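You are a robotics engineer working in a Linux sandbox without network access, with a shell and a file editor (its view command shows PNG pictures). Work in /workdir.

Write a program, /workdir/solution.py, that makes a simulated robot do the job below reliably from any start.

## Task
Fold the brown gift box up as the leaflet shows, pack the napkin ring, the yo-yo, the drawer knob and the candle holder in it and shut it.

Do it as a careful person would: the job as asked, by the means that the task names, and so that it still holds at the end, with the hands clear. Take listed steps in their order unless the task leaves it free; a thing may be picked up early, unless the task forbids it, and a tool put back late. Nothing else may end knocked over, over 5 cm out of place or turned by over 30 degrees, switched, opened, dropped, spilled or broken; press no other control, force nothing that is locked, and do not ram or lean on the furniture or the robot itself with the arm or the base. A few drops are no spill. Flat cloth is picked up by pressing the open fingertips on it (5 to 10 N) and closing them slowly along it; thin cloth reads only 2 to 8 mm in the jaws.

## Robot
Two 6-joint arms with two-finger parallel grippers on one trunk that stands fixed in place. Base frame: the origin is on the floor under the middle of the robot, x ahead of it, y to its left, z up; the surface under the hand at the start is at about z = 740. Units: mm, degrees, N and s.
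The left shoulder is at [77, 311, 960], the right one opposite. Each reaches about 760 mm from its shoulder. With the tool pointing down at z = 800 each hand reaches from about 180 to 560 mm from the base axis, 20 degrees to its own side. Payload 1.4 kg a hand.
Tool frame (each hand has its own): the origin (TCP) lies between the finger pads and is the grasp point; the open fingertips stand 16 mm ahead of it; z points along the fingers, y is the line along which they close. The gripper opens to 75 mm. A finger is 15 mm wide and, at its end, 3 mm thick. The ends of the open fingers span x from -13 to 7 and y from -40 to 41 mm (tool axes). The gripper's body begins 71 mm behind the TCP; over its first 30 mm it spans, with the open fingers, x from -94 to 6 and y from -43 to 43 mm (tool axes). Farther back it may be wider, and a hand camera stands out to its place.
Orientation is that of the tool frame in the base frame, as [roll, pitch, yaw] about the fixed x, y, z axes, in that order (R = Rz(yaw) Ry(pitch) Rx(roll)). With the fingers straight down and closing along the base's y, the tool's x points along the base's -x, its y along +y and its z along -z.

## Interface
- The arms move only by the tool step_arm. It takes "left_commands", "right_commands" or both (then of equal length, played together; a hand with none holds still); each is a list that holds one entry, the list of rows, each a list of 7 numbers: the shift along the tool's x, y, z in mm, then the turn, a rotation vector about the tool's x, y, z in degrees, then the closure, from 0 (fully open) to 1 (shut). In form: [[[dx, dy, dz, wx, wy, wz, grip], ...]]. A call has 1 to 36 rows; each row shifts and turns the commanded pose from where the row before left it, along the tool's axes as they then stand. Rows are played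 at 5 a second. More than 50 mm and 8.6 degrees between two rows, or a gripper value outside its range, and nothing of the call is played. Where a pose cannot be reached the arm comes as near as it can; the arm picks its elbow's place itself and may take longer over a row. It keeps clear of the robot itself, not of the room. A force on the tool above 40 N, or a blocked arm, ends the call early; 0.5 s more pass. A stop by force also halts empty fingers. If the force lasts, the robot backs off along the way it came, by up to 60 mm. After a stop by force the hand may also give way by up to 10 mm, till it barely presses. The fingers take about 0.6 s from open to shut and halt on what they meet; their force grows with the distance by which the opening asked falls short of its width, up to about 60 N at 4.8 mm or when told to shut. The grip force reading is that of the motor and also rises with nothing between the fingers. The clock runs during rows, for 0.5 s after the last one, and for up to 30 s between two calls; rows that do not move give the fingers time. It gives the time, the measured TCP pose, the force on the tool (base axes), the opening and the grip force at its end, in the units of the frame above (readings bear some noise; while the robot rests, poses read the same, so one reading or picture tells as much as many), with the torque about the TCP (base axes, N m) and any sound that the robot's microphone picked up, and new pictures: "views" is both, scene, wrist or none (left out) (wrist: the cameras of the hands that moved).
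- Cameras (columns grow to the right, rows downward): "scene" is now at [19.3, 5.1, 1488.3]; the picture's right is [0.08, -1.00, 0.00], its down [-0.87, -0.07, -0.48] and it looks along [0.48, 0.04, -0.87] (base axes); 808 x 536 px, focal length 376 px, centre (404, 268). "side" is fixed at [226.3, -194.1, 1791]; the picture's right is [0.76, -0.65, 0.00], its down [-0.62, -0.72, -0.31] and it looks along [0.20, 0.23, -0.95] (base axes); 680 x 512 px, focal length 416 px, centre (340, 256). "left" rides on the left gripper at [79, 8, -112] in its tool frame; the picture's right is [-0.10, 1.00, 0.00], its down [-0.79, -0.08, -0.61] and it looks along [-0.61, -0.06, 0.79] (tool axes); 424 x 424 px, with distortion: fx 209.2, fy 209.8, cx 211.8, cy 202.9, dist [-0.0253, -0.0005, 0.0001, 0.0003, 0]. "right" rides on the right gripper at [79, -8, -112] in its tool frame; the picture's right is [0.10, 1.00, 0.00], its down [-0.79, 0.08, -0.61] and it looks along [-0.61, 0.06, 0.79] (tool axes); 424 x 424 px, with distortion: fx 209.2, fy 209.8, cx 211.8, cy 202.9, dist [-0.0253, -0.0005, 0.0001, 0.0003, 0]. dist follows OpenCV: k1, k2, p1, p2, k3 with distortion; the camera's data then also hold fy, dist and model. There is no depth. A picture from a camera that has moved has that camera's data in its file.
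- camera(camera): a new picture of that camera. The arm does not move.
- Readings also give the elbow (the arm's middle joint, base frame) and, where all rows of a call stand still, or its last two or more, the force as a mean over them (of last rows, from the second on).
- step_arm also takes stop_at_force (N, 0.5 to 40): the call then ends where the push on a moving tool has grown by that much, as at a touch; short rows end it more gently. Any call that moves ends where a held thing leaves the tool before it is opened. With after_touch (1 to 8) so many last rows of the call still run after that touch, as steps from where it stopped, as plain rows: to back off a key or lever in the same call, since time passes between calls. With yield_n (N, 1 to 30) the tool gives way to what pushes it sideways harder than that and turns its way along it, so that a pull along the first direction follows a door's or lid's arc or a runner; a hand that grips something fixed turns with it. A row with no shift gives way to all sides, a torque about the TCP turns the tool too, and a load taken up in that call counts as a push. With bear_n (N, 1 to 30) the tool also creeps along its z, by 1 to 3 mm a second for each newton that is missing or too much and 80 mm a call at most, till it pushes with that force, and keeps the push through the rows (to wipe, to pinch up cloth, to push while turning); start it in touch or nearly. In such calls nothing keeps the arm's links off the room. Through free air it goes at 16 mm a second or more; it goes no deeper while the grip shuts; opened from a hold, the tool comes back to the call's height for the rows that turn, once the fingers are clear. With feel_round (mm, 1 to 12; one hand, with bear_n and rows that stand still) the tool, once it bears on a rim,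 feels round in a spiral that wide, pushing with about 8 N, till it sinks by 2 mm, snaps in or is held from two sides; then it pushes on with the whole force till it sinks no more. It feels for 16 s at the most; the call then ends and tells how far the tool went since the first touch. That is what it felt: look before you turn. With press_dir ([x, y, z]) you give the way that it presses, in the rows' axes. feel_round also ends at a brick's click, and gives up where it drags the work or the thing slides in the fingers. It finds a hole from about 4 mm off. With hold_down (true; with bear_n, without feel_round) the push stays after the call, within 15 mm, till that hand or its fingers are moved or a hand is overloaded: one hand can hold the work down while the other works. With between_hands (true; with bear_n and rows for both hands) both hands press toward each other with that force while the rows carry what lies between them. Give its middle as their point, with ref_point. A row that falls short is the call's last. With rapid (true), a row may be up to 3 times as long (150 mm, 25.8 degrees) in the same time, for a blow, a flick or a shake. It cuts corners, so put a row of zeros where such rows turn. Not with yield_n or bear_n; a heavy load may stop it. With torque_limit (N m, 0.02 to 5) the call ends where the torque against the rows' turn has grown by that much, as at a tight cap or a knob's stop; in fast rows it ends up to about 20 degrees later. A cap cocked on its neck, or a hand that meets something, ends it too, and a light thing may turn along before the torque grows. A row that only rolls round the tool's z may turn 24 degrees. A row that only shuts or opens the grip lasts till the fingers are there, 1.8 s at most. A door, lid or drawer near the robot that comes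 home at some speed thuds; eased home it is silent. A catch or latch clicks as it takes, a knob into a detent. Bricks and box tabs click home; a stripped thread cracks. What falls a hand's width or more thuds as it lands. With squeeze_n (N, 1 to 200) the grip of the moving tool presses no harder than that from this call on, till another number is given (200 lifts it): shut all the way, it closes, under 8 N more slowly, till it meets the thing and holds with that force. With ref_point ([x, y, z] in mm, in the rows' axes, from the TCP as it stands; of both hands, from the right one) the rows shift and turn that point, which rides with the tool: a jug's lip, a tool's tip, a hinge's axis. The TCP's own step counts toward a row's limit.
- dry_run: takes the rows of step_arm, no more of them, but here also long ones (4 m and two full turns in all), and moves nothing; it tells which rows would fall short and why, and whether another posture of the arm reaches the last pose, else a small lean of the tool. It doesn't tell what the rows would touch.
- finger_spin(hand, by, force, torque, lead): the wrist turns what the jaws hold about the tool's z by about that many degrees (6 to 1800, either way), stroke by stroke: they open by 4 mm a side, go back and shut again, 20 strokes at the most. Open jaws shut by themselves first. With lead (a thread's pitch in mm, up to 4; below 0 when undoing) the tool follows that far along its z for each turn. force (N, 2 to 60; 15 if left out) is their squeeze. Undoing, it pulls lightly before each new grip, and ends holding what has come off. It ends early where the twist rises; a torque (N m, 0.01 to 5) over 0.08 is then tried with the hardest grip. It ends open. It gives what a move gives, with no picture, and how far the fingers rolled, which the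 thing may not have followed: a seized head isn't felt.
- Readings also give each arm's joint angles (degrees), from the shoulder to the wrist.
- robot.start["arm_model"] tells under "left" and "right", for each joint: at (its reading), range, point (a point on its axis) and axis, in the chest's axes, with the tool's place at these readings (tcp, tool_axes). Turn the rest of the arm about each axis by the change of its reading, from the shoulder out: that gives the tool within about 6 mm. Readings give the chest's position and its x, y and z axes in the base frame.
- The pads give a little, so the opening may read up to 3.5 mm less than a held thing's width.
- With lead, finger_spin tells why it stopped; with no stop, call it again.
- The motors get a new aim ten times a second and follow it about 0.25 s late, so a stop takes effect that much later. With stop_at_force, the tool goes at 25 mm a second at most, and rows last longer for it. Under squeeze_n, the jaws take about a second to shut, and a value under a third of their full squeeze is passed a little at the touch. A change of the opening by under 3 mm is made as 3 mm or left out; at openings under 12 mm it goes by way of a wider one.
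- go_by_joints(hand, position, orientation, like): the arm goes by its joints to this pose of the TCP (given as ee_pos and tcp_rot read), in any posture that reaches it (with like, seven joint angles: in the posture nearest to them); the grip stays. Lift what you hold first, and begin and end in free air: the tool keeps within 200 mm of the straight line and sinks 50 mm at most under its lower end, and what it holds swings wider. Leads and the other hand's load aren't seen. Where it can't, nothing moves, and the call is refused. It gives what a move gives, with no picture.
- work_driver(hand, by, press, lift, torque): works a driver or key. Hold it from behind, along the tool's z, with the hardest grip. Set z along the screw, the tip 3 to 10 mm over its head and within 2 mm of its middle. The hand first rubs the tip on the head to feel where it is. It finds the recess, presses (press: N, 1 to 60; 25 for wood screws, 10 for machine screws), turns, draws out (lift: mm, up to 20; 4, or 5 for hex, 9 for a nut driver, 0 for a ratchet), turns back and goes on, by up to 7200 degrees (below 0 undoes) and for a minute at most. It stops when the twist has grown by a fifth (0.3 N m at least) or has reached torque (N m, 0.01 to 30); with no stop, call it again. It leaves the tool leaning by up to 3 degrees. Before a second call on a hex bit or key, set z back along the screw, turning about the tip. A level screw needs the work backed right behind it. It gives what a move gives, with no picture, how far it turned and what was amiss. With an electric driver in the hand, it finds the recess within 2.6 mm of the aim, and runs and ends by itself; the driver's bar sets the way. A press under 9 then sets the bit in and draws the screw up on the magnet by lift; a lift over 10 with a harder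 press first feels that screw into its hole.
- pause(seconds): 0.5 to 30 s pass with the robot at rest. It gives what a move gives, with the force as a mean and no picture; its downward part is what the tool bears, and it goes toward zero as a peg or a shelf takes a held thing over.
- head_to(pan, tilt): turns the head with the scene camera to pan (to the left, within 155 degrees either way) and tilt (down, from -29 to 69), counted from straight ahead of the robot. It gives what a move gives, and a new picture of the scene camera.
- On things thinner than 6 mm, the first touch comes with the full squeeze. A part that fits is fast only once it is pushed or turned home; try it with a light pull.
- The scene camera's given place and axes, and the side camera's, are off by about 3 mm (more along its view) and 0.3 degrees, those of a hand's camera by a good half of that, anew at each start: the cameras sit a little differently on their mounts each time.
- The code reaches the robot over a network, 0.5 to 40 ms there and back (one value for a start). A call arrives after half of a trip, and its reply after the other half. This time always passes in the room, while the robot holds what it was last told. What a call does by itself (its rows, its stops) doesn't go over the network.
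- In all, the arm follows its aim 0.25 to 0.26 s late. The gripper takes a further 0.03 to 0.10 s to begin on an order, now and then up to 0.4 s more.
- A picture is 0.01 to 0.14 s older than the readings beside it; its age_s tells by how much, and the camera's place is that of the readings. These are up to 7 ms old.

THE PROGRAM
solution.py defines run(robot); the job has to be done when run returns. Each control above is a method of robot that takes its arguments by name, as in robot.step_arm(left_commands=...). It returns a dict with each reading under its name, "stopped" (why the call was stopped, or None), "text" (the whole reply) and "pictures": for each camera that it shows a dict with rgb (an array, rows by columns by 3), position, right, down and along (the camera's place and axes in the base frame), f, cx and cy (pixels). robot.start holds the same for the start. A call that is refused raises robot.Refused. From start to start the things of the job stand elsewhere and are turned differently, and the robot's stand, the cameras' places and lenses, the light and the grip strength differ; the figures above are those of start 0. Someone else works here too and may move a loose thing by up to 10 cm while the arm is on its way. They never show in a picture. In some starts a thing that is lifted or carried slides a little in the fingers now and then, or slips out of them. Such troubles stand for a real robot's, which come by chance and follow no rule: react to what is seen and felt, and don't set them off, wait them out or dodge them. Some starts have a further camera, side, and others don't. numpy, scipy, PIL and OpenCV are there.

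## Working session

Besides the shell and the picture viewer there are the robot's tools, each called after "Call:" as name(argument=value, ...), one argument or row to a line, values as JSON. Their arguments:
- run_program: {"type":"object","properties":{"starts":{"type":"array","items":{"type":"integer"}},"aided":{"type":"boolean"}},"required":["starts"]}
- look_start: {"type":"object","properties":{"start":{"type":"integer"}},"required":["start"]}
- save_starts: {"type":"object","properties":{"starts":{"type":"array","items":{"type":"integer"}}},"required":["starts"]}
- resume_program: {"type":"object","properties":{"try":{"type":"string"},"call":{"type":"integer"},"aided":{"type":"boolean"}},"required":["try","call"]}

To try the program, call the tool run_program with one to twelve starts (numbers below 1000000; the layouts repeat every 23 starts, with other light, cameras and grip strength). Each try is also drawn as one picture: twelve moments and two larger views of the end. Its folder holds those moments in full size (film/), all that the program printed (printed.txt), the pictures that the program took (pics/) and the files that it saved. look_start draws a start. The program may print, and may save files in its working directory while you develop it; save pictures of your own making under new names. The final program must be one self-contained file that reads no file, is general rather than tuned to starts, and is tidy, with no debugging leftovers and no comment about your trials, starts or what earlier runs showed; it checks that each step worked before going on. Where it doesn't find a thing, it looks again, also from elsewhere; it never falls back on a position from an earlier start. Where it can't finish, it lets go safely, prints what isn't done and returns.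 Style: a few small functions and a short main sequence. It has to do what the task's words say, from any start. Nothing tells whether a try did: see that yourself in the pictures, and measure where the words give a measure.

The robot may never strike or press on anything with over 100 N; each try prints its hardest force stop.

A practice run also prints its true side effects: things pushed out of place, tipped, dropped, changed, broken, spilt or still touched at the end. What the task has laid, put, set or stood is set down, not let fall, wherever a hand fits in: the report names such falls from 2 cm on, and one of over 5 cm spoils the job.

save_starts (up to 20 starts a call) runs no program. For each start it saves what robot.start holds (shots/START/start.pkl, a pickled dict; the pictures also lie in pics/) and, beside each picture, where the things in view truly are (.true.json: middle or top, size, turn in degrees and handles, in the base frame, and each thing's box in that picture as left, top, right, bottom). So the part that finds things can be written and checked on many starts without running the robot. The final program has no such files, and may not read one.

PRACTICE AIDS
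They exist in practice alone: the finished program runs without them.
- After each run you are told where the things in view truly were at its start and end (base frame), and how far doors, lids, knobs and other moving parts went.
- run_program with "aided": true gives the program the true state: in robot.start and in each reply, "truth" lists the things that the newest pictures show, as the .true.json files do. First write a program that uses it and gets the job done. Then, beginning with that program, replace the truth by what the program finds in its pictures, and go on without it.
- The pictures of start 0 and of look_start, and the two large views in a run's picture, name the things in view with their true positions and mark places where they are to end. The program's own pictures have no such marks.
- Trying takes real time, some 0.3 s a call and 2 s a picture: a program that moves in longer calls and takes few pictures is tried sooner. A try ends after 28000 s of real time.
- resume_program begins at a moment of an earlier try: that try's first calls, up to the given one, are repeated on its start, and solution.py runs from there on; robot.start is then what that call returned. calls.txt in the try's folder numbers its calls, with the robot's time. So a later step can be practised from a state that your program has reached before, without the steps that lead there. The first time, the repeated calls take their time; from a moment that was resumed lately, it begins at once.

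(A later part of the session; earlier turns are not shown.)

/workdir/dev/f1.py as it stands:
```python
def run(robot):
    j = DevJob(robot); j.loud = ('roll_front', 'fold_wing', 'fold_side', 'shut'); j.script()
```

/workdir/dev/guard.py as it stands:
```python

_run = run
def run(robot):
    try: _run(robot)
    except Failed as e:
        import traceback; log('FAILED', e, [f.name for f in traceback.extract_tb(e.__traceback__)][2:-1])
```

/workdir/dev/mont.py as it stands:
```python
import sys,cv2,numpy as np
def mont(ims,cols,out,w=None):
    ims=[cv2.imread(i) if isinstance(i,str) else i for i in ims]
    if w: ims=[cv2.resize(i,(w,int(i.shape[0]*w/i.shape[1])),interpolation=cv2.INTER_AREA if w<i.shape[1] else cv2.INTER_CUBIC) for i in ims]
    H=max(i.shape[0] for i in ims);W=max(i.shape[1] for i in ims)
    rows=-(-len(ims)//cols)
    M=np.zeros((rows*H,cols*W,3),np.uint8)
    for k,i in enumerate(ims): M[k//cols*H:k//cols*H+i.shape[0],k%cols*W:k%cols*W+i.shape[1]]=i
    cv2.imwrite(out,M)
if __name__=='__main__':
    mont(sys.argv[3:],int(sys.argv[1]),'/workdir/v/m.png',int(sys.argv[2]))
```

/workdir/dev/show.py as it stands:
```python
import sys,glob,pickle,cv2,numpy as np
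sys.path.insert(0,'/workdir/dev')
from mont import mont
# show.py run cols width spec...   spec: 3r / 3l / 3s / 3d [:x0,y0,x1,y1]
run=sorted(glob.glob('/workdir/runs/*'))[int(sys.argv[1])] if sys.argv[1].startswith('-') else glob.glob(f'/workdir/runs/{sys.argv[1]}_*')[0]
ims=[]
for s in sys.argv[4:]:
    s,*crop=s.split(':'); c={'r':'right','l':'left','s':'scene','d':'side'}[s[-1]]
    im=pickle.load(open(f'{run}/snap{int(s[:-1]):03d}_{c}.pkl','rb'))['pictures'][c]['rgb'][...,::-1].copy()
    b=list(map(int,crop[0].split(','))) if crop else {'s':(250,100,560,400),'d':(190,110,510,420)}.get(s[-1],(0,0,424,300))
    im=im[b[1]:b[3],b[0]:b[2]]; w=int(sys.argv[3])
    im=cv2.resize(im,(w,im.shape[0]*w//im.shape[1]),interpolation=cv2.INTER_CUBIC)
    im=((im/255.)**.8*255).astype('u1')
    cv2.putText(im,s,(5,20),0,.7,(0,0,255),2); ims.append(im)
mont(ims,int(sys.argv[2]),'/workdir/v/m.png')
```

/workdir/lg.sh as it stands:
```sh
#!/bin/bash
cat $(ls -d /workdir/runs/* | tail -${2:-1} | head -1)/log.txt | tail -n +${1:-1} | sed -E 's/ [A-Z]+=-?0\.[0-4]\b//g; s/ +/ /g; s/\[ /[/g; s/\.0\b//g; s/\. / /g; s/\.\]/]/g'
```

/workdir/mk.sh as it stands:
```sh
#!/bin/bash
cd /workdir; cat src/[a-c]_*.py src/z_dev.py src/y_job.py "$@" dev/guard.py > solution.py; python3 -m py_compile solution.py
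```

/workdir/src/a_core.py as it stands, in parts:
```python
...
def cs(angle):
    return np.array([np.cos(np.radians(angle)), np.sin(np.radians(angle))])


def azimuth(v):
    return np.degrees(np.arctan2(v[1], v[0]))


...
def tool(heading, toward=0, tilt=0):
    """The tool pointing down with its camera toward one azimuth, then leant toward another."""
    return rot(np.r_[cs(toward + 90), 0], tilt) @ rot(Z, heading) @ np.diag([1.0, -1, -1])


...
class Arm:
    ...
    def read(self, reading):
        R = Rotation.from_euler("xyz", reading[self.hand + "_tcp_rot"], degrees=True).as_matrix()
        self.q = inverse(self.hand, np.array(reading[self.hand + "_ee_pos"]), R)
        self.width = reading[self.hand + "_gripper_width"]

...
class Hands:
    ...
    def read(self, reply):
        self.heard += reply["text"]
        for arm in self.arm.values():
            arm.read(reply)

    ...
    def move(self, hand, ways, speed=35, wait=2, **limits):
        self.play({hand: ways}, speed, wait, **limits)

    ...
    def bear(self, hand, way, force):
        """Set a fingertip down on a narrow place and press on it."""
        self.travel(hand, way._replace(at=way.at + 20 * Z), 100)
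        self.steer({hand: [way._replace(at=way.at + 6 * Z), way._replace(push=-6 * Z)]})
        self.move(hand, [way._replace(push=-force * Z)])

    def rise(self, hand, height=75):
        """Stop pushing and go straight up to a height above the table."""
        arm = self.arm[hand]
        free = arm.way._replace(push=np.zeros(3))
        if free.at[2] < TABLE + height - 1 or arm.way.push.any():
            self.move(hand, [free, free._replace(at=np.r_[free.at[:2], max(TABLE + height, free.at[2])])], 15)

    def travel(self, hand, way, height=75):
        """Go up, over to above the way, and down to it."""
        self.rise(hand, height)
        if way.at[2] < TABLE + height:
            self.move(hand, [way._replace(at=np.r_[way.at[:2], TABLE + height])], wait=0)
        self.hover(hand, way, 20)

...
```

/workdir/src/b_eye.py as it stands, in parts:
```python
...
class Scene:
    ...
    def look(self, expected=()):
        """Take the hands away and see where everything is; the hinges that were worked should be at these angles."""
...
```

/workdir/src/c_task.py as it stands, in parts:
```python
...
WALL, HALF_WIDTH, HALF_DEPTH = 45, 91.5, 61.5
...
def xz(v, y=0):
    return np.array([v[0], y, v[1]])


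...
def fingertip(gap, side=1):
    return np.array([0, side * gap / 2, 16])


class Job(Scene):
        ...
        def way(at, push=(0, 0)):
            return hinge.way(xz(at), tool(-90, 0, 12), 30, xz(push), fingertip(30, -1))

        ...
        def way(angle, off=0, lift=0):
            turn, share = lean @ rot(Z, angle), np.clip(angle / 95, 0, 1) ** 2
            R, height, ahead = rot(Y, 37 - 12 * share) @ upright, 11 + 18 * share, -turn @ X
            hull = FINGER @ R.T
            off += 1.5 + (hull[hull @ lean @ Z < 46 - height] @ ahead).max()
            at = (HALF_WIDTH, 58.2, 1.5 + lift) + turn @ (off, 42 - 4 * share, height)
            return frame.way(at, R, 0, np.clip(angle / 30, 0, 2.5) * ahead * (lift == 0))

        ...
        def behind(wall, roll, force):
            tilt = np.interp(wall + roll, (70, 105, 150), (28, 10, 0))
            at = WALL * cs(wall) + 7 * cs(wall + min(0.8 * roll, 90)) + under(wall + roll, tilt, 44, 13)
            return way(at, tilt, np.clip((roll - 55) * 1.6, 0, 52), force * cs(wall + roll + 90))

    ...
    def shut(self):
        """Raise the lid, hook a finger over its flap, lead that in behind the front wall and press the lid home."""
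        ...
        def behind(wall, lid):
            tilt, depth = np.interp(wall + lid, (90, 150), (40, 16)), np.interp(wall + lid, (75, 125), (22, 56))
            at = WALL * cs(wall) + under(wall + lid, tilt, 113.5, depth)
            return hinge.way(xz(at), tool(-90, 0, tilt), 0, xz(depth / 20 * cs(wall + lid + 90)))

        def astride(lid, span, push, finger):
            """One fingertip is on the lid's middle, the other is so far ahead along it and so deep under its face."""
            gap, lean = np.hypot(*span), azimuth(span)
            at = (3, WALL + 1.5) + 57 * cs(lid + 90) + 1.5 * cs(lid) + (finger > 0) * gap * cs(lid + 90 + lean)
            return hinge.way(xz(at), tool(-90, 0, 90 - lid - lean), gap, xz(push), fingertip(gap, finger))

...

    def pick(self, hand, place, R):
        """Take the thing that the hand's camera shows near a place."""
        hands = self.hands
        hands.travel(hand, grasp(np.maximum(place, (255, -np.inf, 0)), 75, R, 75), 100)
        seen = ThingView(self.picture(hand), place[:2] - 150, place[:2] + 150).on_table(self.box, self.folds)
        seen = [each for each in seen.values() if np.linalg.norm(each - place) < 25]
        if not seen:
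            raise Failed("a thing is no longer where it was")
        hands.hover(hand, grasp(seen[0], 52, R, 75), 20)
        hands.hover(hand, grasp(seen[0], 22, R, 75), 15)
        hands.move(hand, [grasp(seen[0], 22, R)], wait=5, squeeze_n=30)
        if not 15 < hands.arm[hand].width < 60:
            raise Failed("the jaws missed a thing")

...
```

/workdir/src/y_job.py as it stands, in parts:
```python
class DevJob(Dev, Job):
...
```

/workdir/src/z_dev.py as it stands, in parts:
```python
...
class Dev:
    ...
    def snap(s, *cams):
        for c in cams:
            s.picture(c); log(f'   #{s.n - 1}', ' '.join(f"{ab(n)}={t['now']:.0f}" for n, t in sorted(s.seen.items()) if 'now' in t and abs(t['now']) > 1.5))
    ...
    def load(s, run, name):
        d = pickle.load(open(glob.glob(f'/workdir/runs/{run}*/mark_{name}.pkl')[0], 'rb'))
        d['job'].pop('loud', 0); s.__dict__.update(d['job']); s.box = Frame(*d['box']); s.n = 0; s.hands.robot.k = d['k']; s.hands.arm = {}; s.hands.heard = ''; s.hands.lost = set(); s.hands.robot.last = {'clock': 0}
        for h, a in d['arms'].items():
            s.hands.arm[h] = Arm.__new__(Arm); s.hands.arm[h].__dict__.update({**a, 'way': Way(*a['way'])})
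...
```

View /workdir/v/m.png

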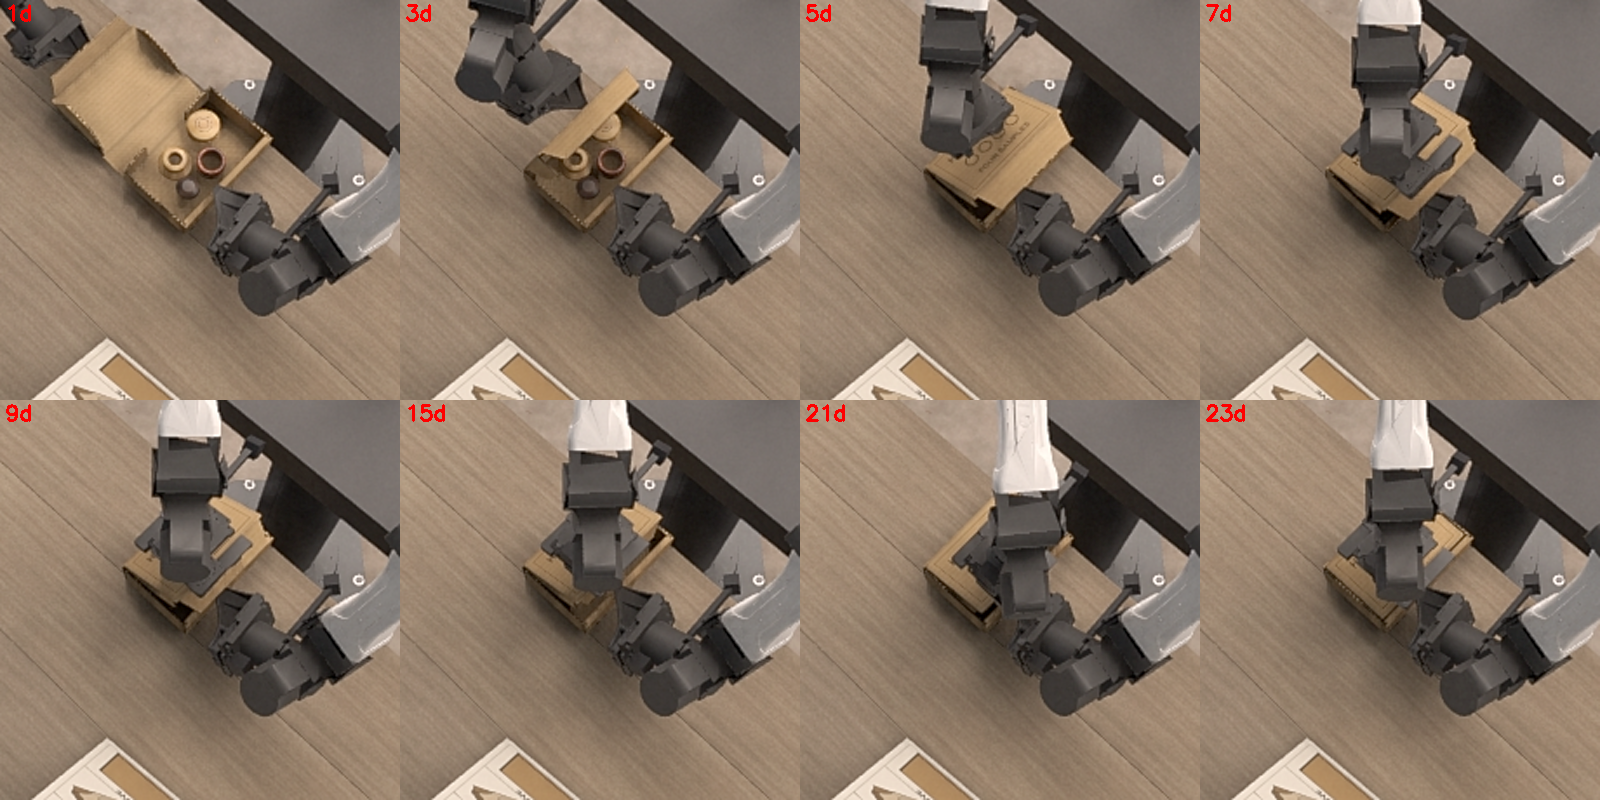

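```bash
cd /workdir && for r in 055 056 057 058 059 060 061 062 063 064; do for d in runs/${r}_*; do echo "== $d: $(grep -E '^ *#' $d/log.txt | tail -3 | sed -E 's/ +/ /g' | cut -c1-150 | tr '\n' '|')"; done; done; ls dev
```

```text
== runs/055_start3:  #10 peek [306.0, -51.0, 757.0] -94.0 15 BW=15 IW=98 LBE=86 LLW=100 LS=89 RBE=90 RLW=56 RS=92| #11 peek [306.0, -51.0, 757.0] -94.0 15 BW=15 IW=98 LBE=86 LLW=172 LS=89 RBE=90 RLW=56 RS=92| #12 [303.0, -51.0, 741.0] -94.0 0 BW=15 FW=89 IW=98 LS=89 RBE=90 RLW=56 RS=92 WT=81|
== runs/056_start3:  #0 [317.0, -45.0, 741.0] -94.0 0 FW=89 IW=98 LBE=85 LS=89 RBE=91 RS=90 WT=81|
== runs/057_start3:  #13 peek [371.0, 34.0, 755.0] -180.0 13 BW=13 IW=98 LBE=86 LLW=96 LS=92 LF=172 RBE=90 RLW=96 RS=90| #14 [371.0, 35.0, 741.0] -179.0 0 BW=13 FW=89 IW=98 LLW=96 LF=96 RBE=90 RFE=90 RLW=96 WT=81| #15 [371.0, 35.0, 741.0] -179.0 0 BW=13 FW=89 IW=98 LLW=96 LF=96 RBE=90 RFE=90 RLW=96 RS=90 WT=81|
== runs/058_start3:  #6 peek [372.0, 31.0, 741.0] -176.0 0 BW=91 FW=89 IW=98 LBE=90 LLW=96 LS=91 LID=93 LF=97 RFE=90 WT=81| #7 [374.0, 74.0, 741.0] -172.0 0 FW=89 IW=98 LLW=96 LS=91 LID=55 LF=96 RFE=90 RLW=96 RS=90 WT=81| #8 [374.0, 74.0, 741.0] -172.0 0 FW=89 IW=98 LLW=96 LS=91 LID=55 LF=96 RBE=88 RFE=90 RLW=96 RS=90 WT=81|
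== runs/059_start3:  #12 peek [350.0, 91.0, 741.0] -131.0 0 BW=60 IW=97 LBE=88 LLW=96 LS=91 LID=58 LF=34 RBE=88 RLW=96 WT=82| #13 [350.0, 91.0, 741.0] -131.0 0 BW=52 FW=89 IW=97 LBE=88 LLW=96 LS=91 LID=51 LF=34 RLW=96 WT=82| #14 [350.0, 91.0, 741.0] -131.0 0 BW=52 FW=89 IW=97 LBE=88 LLW=96 LS=91 LID=51 LF=34 RLW=96 WT=82|
== runs/060_start3:  #12 peek [347.0, -19.0, 742.0] -179.0 0 FW=89 IW=84 LLW=95 LS=91 LID=58 LF=51 RFE=90 RLW=95 RS=90 WT=95| #13 [347.0, -18.0, 742.0] -179.0 0 BW=38 FW=89 IW=84 LBE=87 LLW=95 LID=32 LF=38 RBE=89 RLW=95 WT=95| #14 [347.0, -18.0, 742.0] -179.0 0 BW=38 FW=89 IW=84 LBE=87 LLW=95 LID=32 LF=38 RBE=89 RLW=95 WT=95|
== runs/061_start3:  #5 peek [324.0, -148.0, 741.0] 180.0 0 BW=45 FW=89 IW=90 LBE=88 LLW=89 LS=91 LF=65 RBE=89 RS=90 WT=89| #6 [325.0, -152.0, 741.0] 178.0 0 BW=43 LBE=88 LLW=89 LS=91 LID=31 LF=60 RBE=89 RLW=89 RS=90 WT=89| #7 [325.0, -152.0, 741.0] 178.0 0 BW=43 LBE=88 LLW=89 LS=91 LID=31 LF=60 RBE=89 RLW=89 RS=90 WT=89|
== runs/062_start3:  #5 peek [347.0, -20.0, 742.0] -179.0 0 FW=90 IW=90 LLW=96 LS=91 LID=42 LF=55 RFE=90 RLW=95 RS=90 WT=89| #6 [347.0, -20.0, 741.0] -179.0 0 BW=38 FW=89 IW=90 LBE=87 LLW=96 LID=27 LF=42 RBE=90 RLW=95 WT=89| #7 [347.0, -20.0, 741.0] -179.0 0 BW=38 FW=89 IW=90 LBE=87 LLW=96 LID=27 LF=42 RBE=90 RLW=95 WT=89|
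== runs/063_start3:  #5 peek [347.0, -20.0, 741.0] -179.0 0 BW=86 FW=90 IW=85 LLW=94 LS=91 LID=81 LF=93 RFE=90 RLW=94 RS=90 WT=94| #6 [346.0, -20.0, 741.0] -179.0 0 BW=49 FW=89 IW=85 LBE=88 LLW=94 LID=46 LF=63 RBE=89 RLW=94 WT=94| #7 [346.0, -20.0, 741.0] -179.0 0 BW=49 FW=89 IW=85 LBE=88 LLW=94 LID=46 LF=63 RBE=89 RLW=94 WT=94|
== runs/064_start3:  #6 peek [347.0, -20.0, 741.0] -179.0 0 BW=87 FW=89 IW=84 LLW=94 LS=91 LID=96 LF=84 RFE=90 RLW=94 WT=95| #7 [347.0, -20.0, 741.0] -179.0 0 BW=87 FW=89 IW=84 LBE=89 LID=96 LF=84 RBE=89 RFE=90 RLW=94 WT=95| #8 [347.0, -20.0, 741.0] -179.0 0 BW=87 FW=89 IW=84 LBE=89 LID=96 LF=84 RBE=89 RFE=90 RLW=94 RS=90 WT=95|
c1.py
c2.py
calfit.pkl
e1.py
e10.py
e11.py
e2.py
e3.py
e4.py
e5.py
e6.py
e7.py
e8.py
e9.py
f1.py
f2.py
f3.py
f4.py
fake.py
g1.py
g2.py
gfit.py
gfit2.py
guard.py
kin.py
lay.py
leaf.pkl
leaf.py
lib0.py
lib1.py
lib2.py
mont.py
packopt.py
packopt2.py
pre.py
prim.py
scan.py
scanlib.py
show.py
t1.py
t10.py
t2.py
t3.py
t4.py
t5.py
t6.py
t7.py
t8.py
t9.py
top.py
v1.py
v10.py
v2.py
v3.py
v4.py
v5.py
v6.py
v7.py
v8.py
v9.py
vdata.py
vis0.py
```

```bash
cd /workdir
python3 - <<'E'
import re
p='src/c_task.py'; s=open(p).read()
a=s.index("        def astride(lid, span, push, finger):"); b=s.index("    def pick(self")
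s=s[:a]+'''        def astride(lid, span, push):
            """One fingertip is on the lid's middle, the other is so far ahead along it and so deep under its face."""
            gap, at = np.hypot(*span), (1, WALL + 1.5) + 61 * cs(lid + 90) + 1.5 * cs(lid)
            return hinge.way(xz(at), tool(-90, 0, 90 - lid - azimuth(span)), gap, xz(push), fingertip(gap, -1))

        def hooked(lid, flap):
            push = (flap - 52) / 15 * cs(lid - 77) + cs(lid + 193)
            return astride(lid, (52.5, 1.5) + 26 * cs(flap) + 1.5 * cs(flap - 90), push)

        anchor = self.box.way((-18, -54, 50), tool(0, -85, 62))
        hands.bear("left", anchor, 20)
        hands.travel("right", hinge.way((185, 0, 14), tool(-90, 0, 40)), 130)
        hands.move("right", [hinge.way((165, 0, 12), tool(-90, 0, 40))], 10)
        hands.move("right", [behind(a, a / 5) for a in range(20, 91, 5)], 10)
        hands.move("right", [behind(90, a) for a in range(20, 61, 5)], 5)
        hands.move("right", [astride(57, gap * cs(10), (-1, -1)) for gap in range(15, 73, 8)], 5)
        hands.move("right", [hooked(57, a) for a in range(52, 100, 10)], 5)
        hands.steer({"right": [hooked(a, 112) for a in (58, 64, 70, 75)]}, 3)
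        hands.move("right", [astride(75 + 5 * u, (46 + 28 * u, 26 - 20 * u), (0, -2 - 5 * u)) for u in np.linspace(0, 1, 6)], 4)
        hands.move("left", [anchor, anchor._replace(at=self.box.at(-18, -95, 58))], 8)
        hands.steer({"right": [astride(90, (74, -10), (0, -5))]})
        hands.rise("right", 100)

'''+s[b:]
open(p,'w').write(s)
E
grep -H -E 'c[0-9]+ shut' runs/08*/log.txt runs/07[4-9]*/log.txt
cat > dev/f2.py <<'E'
def run(robot):
    j = DevJob(robot); H = j.hands; j.load('088_start3', 'c744'); H.quiet = False
    steer = H.steer
    def st(ways, **k):
        if 'right' not in ways: return steer(ways, **k)
        for step in zip(*ways.values()):
            steer({h: [w] for h, w in zip(ways, step)}, **k); j.snap('left')
    H.steer = lambda ways, most=8: st(ways, most=most); j.film = {'shut': ('left',)}
    j.shut(); j.look({'back wall': 88, 'lid': 92})
E
./mk.sh dev/f2.py
```

```text
runs/082_start6/log.txt:1016s c533 shut
runs/082_start6/log.txt:1096s c584 shut
runs/088_start3/log.txt:1257s c744 shut
runs/088_start3/log.txt:1341s c799 shut
```

Call:
resume_program(
  try="088_start3",
  call=744,
  aided=true,
)

```text
start 3: the program ran to its end; ended at 1334 s after 56 calls; force stops 0; side effects: none; picture: runs/090_start3/film.png
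truly, at the start (base frame, mm): brown gift box middle [391.0, -45.0, 741.0], turned -92.0 degrees; napkin ring middle [543.0, 216.0, 754.0], turned -150.0 degrees; brown gift box inside top [393.0, -45.0, 743.0], turned -92.0 degrees; yo-yo middle [321.0, 174.0, 754.0], turned -76.0 degrees; drawer knob middle [587.0, -268.0, 753.0], turned -73.0 degrees; candle holder middle [376.0, -261.0, 753.0], turned 103.0 degrees; brown gift box left front ear middle [308.0, 71.0, 741.0], turned to -0.0 degrees (shut 90.0, open 0.0); brown gift box right front ear middle [301.0, -157.0, 741.0], turned to -0.0 degrees (shut 90.0, open 0.0); brown gift box inner wall middle [256.0, -42.0, 741.0], turned to -0.0 degrees (shut 90.0, open 0.0); brown gift box left side middle [394.0, 69.0, 741.0], turned to 0.0 degrees (shut 90.0, open 0.0); brown gift box wall top middle [281.0, -42.0, 741.0], turned to -0.0 degrees (shut 90.0, open 0.0); brown gift box right side middle [388.0, -159.0, 741.0], turned to 0.0 degrees (shut 90.0, open 0.0); brown gift box front wall middle [307.0, -43.0, 741.0], turned to -0.0 degrees (shut 90.0, open 0.0); brown gift box right back ear middle [472.0, -161.0, 741.0], turned to 0.0 degrees (shut 90.0, open 0.0); brown gift box left back ear middle [478.0, 66.0, 741.0], turned to 0.0 degrees (shut 90.0, open 0.0); brown gift box back wall middle [476.0, -48.0, 741.0], turned to -0.0 degrees (shut 90.0, open 0.0)
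truly, at the end (base frame, mm): brown gift box middle [348.0, 9.0, 741.0], turned 180.0 degrees; napkin ring middle [337.0, 28.0, 757.0], turned 165.0 degrees; brown gift box inside top [348.0, 7.0, 743.0], turned 180.0 degrees; yo-yo middle [302.0, -19.0, 757.0], turned -32.0 degrees; drawer knob middle [390.0, 30.0, 756.0], turned -162.0 degrees; candle holder middle [371.0, -13.0, 756.0], turned 49.0 degrees; brown gift box wall top middle [349.0, 68.0, 787.0], turned to 89.6 degrees (shut 90.0, open 0.0); brown gift box front wall middle [349.0, 71.0, 764.0], turned to 89.4 degrees (shut 90.0, open 0.0); brown gift box inner wall middle [349.0, 64.0, 764.0], turned to 89.8 degrees (shut 90.0, open 0.0); brown gift box lid flap middle [349.0, 59.0, 763.0], turned to 84.0 degrees (shut 90.0, open 0.0); brown gift box back wall middle [348.0, -54.0, 764.0], turned to 87.4 degrees (shut 90.0, open 0.0); box leaflet middle [703.0, 301.0, 873.0], turned -86.0 degrees; brown gift box right back ear middle [282.0, -49.0, 764.0], turned to 89.5 degrees (shut 90.0, open 0.0); brown gift box left back ear middle [414.0, -50.0, 764.0], turned to 89.5 degrees (shut 90.0, open 0.0); brown gift box lid middle [348.0, 2.0, 784.0], turned to 95.2 degrees (shut 90.0, open 0.0); brown gift box right side middle [257.0, 9.0, 764.0], turned to 89.7 degrees (shut 90.0, open 0.0)
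truly, parts that move: brown gift box left front ear turns from 90 (shut) to 0 (open) degrees: -0 at the start, -0 to -0 on the way, -0 at the end; brown gift box right front ear turns from 90 (shut) to 0 (open) degrees: -0 at the start, -0 to -0 on the way, -0 at the end; brown gift box inner wall turns from 90 (shut) to 0 (open) degrees: -0 at the start, -0 to 92.6 on the way, 89.8 at the end; brown gift box left side turns from 90 (shut) to 0 (open) degrees: 0 at the start, 0 to 89.7 on the way, 89.7 at the end; brown gift box wall top turns from 90 (shut) to 0 (open) degrees: -0 at the start, -0 to 90.1 on the way, 89.6 at the end; brown gift box right side turns from 90 (shut) to 0 (open) degrees: 0 at the start, 0 to 89.7 on the way, 89.7 at the end; brown gift box front wall turns from 90 (shut) to 0 (open) degrees: -0 at the start, -0 to 89.4 on the way, 89.4 at the end; brown gift box right back ear turns from 90 (shut) to 0 (open) degrees: 0 at the start, 0 to 90.1 on the way, 89.5 at the end
```

```bash
cd /workdir && ./lg.sh | sed -E 's/ (FW|IW|WT|[LR][BF]E|[LR]S)=-?[0-9]+//g'; python3 dev/show.py -1 5 320 2l 3l 4l 5l 6l 7l 8l 9l 10l 11l
```

```text
 steer 5 l e [0 -2 -7] push [-3 2 -2]
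1269 l bear<shut [-19 -55 45] e [-1 -1 -5] F [-2 1 17] w0 
1276 r shut<run [18 229 12] e [3 2 -0] F [-2 1 -2] w0 
 #0 F=52 LW=96 RW=98
1283 r shut<run [15 45 113] e [0 1 -0] F [3 3 1] w0 
 #1 BW=91 F=52 LW=96 LID=13 RW=98
1288 r shut<run [17 16 76] e [2 2 -2] F [3 4 3] w0 
 #2 BW=91 F=52 LW=96 LID=55 RW=98
1291 r shut<run [15 15 79] e [-0 2 -2] F [3 3 1] w71 
 #3 BW=90 F=52 LW=96 LID=55 RW=98
1294 r shut<run [14 10 81] e [-1 -3 -0] F [3 1 2] w59.5 
 #4 BW=83 F=76 LW=96 LID=66 RW=98
 steer 4 r e [-2 -3 -1] push [1 6 -2]
 #5 BW=83 F=98 LW=96 LID=67 RW=98
 steer 4 r e [-3 -4 -1] push [1 6 -1]
 #6 BW=84 F=98 LW=95 LID=71 RW=98
 steer 4 r e [-2 -3 -1] push [1 6 -1]
 #7 BW=85 F=102 LW=95 LID=76 RW=97
 steer 4 r e [-2 -3 -1] push [1 6 -0]
 #8 BW=86 F=105 LW=95 LID=80 RW=97
1316 r shut<run [17 8 46] e [2 5 -12] F [-2 -3 2] w74.2 
 #9 BW=87 F=86 LW=94 LID=93 RW=97
1319 l shut<run [-21 -98 57] e [-3 -3 -1] F [0 0 -2] w0 
 #10 BW=87 F=85 LW=94 LID=93 RW=97
 steer 4 r e [-2 -4 -5] push [-2 -4 -3]
 #11 BW=87 F=84 LW=94 LID=95 RW=97
 #12 [345 8 179] (1.4 -0.4 -0.6) BW=88/87 LID=95/95 F=58/84 []
```

View /workdir/v/m.png

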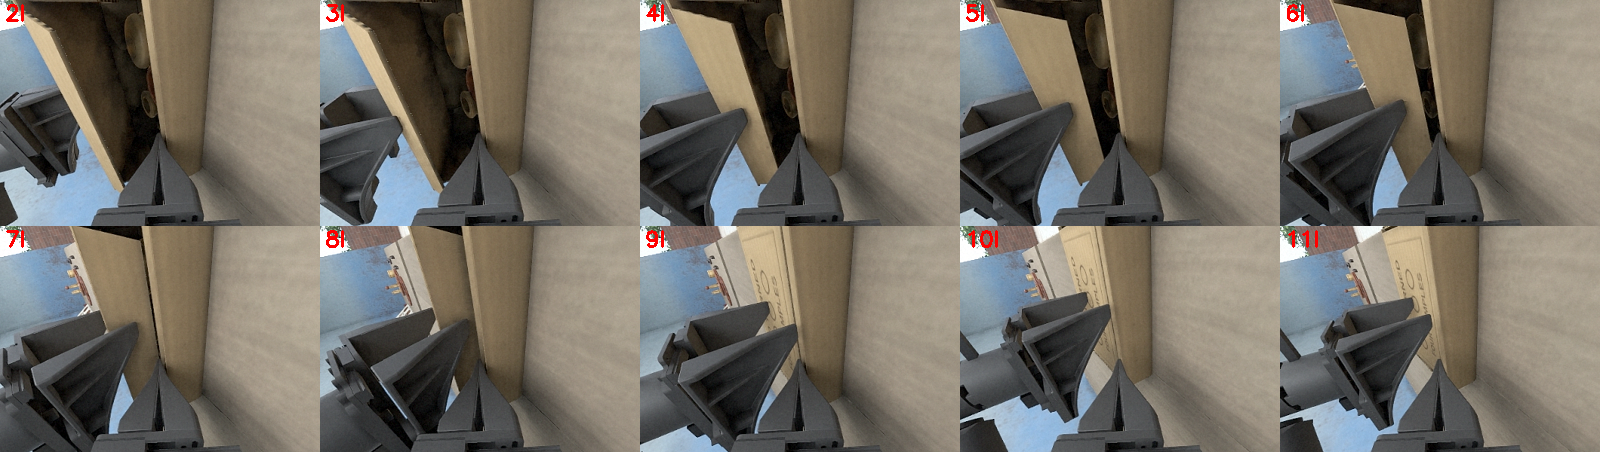

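```bash
cd /workdir && python3 - <<'E'
p='src/c_task.py'; s=open(p).read()
s=s.replace("(flap - 52) / 15 * cs(lid - 77)","(flap - 52) / 12 * cs(lid - 77)")
s=s.replace("(0, -2 - 5 * u)) for u","(0, -2 - 2 * u)) for u")
s=s.replace("[astride(90, (74, -10), (0, -5))]","[astride(a, (74, -10), (0, -3)) for a in (86, 90)]")
open(p,'w').write(s)
E
sed -i "s/'c744'/'c799'/; s/j.film = {'shut': ('left',)}/j.film = {'shut': ('left', 'side')}/" dev/f2.py; ./mk.sh dev/f2.py
```

```text
(no output)
```

Call:
resume_program(
  try="088_start3",
  call=799,
  aided=true,
)

```text
start 3: the program ran to its end; ended at 1410 s after 54 calls; force stops 0; side effects: none; picture: runs/091_start3/film.png
truly, at the start (base frame, mm): brown gift box middle [391.0, -45.0, 741.0], turned -92.0 degrees; napkin ring middle [543.0, 216.0, 754.0], turned -150.0 degrees; brown gift box inside top [393.0, -45.0, 743.0], turned -92.0 degrees; yo-yo middle [321.0, 174.0, 754.0], turned -76.0 degrees; drawer knob middle [587.0, -268.0, 753.0], turned -73.0 degrees; candle holder middle [376.0, -261.0, 753.0], turned 103.0 degrees; brown gift box left front ear middle [308.0, 71.0, 741.0], turned to -0.0 degrees (shut 90.0, open 0.0); brown gift box right front ear middle [301.0, -157.0, 741.0], turned to -0.0 degrees (shut 90.0, open 0.0); brown gift box inner wall middle [256.0, -42.0, 741.0], turned to -0.0 degrees (shut 90.0, open 0.0); brown gift box left side middle [394.0, 69.0, 741.0], turned to 0.0 degrees (shut 90.0, open 0.0); brown gift box wall top middle [281.0, -42.0, 741.0], turned to -0.0 degrees (shut 90.0, open 0.0); brown gift box right side middle [388.0, -159.0, 741.0], turned to 0.0 degrees (shut 90.0, open 0.0); brown gift box front wall middle [307.0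, -43.0, 741.0], turned to -0.0 degrees (shut 90.0, open 0.0); brown gift box right back ear middle [472.0, -161.0, 741.0], turned to 0.0 degrees (shut 90.0, open 0.0); brown gift box left back ear middle [478.0, 66.0, 741.0], turned to 0.0 degrees (shut 90.0, open 0.0); brown gift box back wall middle [476.0, -48.0, 741.0], turned to -0.0 degrees (shut 90.0, open 0.0)
truly, at the end (base frame, mm): brown gift box middle [339.0, -31.0, 741.0], turned 179.0 degrees; brown gift box back wall middle [338.0, -94.0, 764.0], turned to 87.1 degrees (shut 90.0, open 0.0); box leaflet middle [703.0, 301.0, 873.0], turned -86.0 degrees; brown gift box lid middle [339.0, -39.0, 788.0], turned to 91.7 degrees (shut 90.0, open 0.0); brown gift box wall top middle [340.0, 27.0, 787.0], turned to 89.8 degrees (shut 90.0, open 0.0); brown gift box front wall middle [340.0, 30.0, 764.0], turned to 89.3 degrees (shut 90.0, open 0.0); brown gift box right lid wing middle [253.0, -34.0, 771.0], turned to 95.9 degrees (shut 90.0, open 0.0); brown gift box inner wall middle [339.0, 23.0, 764.0], turned to 89.3 degrees (shut 90.0, open 0.0); brown gift box lid flap middle [339.0, 19.0, 771.0], turned to 87.6 degrees (shut 90.0, open 0.0); brown gift box right side middle [247.0, -30.0, 764.0], turned to 89.5 degrees (shut 90.0, open 0.0); brown gift box left lid wing middle [425.0, -37.0, 771.0], turned to 91.1 degrees (shut 90.0, open 0.0); brown gift box left side middle [431.0, -33.0, 764.0], turned to 89.2 degrees (shut 90.0, open 0.0)
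truly, parts that move: brown gift box left front ear turns from 90 (shut) to 0 (open) degrees: -0 at the start, -0 to -0 on the way, -0 at the end; brown gift box right front ear turns from 90 (shut) to 0 (open) degrees: -0 at the start, -0 to -0 on the way, -0 at the end; brown gift box inner wall turns from 90 (shut) to 0 (open) degrees: -0 at the start, -0 to 92.6 on the way, 89.3 at the end; brown gift box left side turns from 90 (shut) to 0 (open) degrees: 0 at the start, 0 to 89.2 on the way, 89.2 at the end; brown gift box wall top turns from 90 (shut) to 0 (open) degrees: -0 at the start, -0 to 89.8 on the way, 89.8 at the end; brown gift box right side turns from 90 (shut) to 0 (open) degrees: 0 at the start, 0 to 89.5 on the way, 89.5 at the end; brown gift box front wall turns from 90 (shut) to 0 (open) degrees: -0 at the start, -0 to 89.7 on the way, 89.3 at the end; brown gift box right back ear turns from 90 (shut) to 0 (open) degrees: 0 at the start, 0 to 103.4 on the way, 89.3 at the end
```

```bash
cd /workdir && ./lg.sh | sed -E 's/ (FW|IW|WT|[LR]FE)=-?[0-9]+//g'; python3 dev/show.py -1 4 400 0l 2l 4l 6l 1d:250,170,480,343 3d:250,170,480,343 5d:250,170,480,343 7d:250,170,480,343
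```

```text
 steer 5 l e [-2 -1 -6] push [-2 1 -2]
1354 l bear<shut [-22 -53 46] e [-4 1 -4] F [-2 -1 15] w0 
1360 r shut<run [18 227 11] e [3 1 -1] F [-3 1 -1] w0 
 #0 BW=39 LBE=87 LS=89 LID=37 RBE=89 RS=89 RW=96
 #1 BW=39 LBE=87 LS=89 LID=37 RBE=89 RS=89 RW=96
1368 r shut<run [15 41 115] e [0 -3 1] F [3 2 1] w0 
 #2 BW=63 F=53 LS=89 LW=94 LID=57 RBE=89 RW=96
 #3 BW=63 F=53 LS=89 LW=94 LID=57 RBE=89 RW=96
1372 r shut<run [13 25 105] e [-2 11 27] F [1 10 18] w0 
 #4 BW=68 F=53 LS=89 LW=92 LID=61 RBE=103 RW=96
 #5 BW=68 F=53 LS=89 LW=92 LID=61 RBE=103 RW=96
1376 r shut<run [17 16 78] e [2 4 -3] F [3 4 0] w71.4 
 #6 BW=82 F=56 LS=89 LW=91 LID=63 RS=90 RW=97
 #7 BW=82 F=56 LS=89 LW=91 LID=63 RS=90 RW=97
1379 r shut<run [16 14 79] e [1 2 -2] F [3 2 2] w59.5 
 #8 BW=82 F=92 LS=89 LW=91 LID=65 RS=90 RW=97
 #9 BW=82 F=92 LS=89 LW=91 LID=65 RS=90 RW=97
 steer 1 r e [-0 1 -1] push [0 4 -3]
 #10 BW=83 F=109 LS=89 LW=91 LID=66 RS=90 RW=97
 steer 1 r e [-0 -0 -2] push [0 5 -2]
 #11 BW=84 F=110 LS=89 LW=91 LID=71 RS=90 RW=96
 steer 1 r e [-0 -0 -2] push [0 5 -2]
 #12 BW=85 F=112 LS=89 LW=91 LID=75 RS=90 RW=96
 steer 1 r e [0 -1 -0] push [0 5 -1]
 #13 BW=86 F=112 LS=89 LW=91 LID=79 RS=90 RW=96
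1389 r shut<run [18 9 54] e [3 6 -4] F [-3 -3 2] w73.8 
 #14 BW=86 F=104 LS=89 LW=91 LID=84 RS=90 RW=96
 #15 BW=86 F=104 LS=89 LW=91 LID=84 RS=90 RW=96
1393 l shut<run [-15 -98 55] e [3 -3 -3] F [-2 1 -2] w0 
 #16 BW=86 F=92 LW=91 LID=84 RBE=89 RS=90 RW=96
 #17 BW=86 F=92 LW=91 LID=84 RBE=89 RS=90 RW=96
 steer 4 r e [-2 -2 -4] push [-1 -3 -1]
 #18 BW=87 F=89 LW=91 LID=90 RBE=89 RS=90 RW=96
 steer 2 r e [-1 1 -1] push [1 1 -3]
 #19 BW=87 F=88 LW=91 LID=92 RBE=89 RS=90 RW=96
 #20 [336 -32 179] (1.2 -0.6 -0.3) BW=88/87 LID=95/92 F=63/88 []
```

View /workdir/v/m.png

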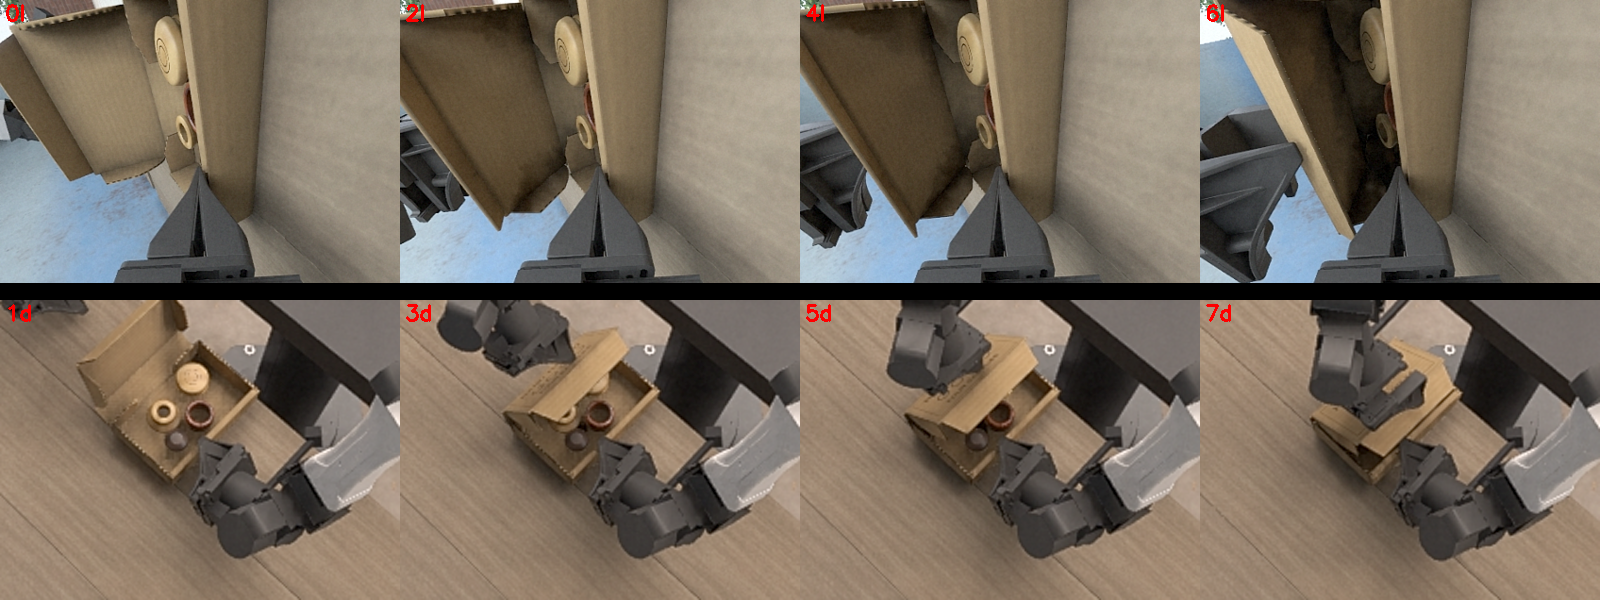

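```bash
cd /workdir
./mk.sh dev/f1.py
```

```text
(no output)
```

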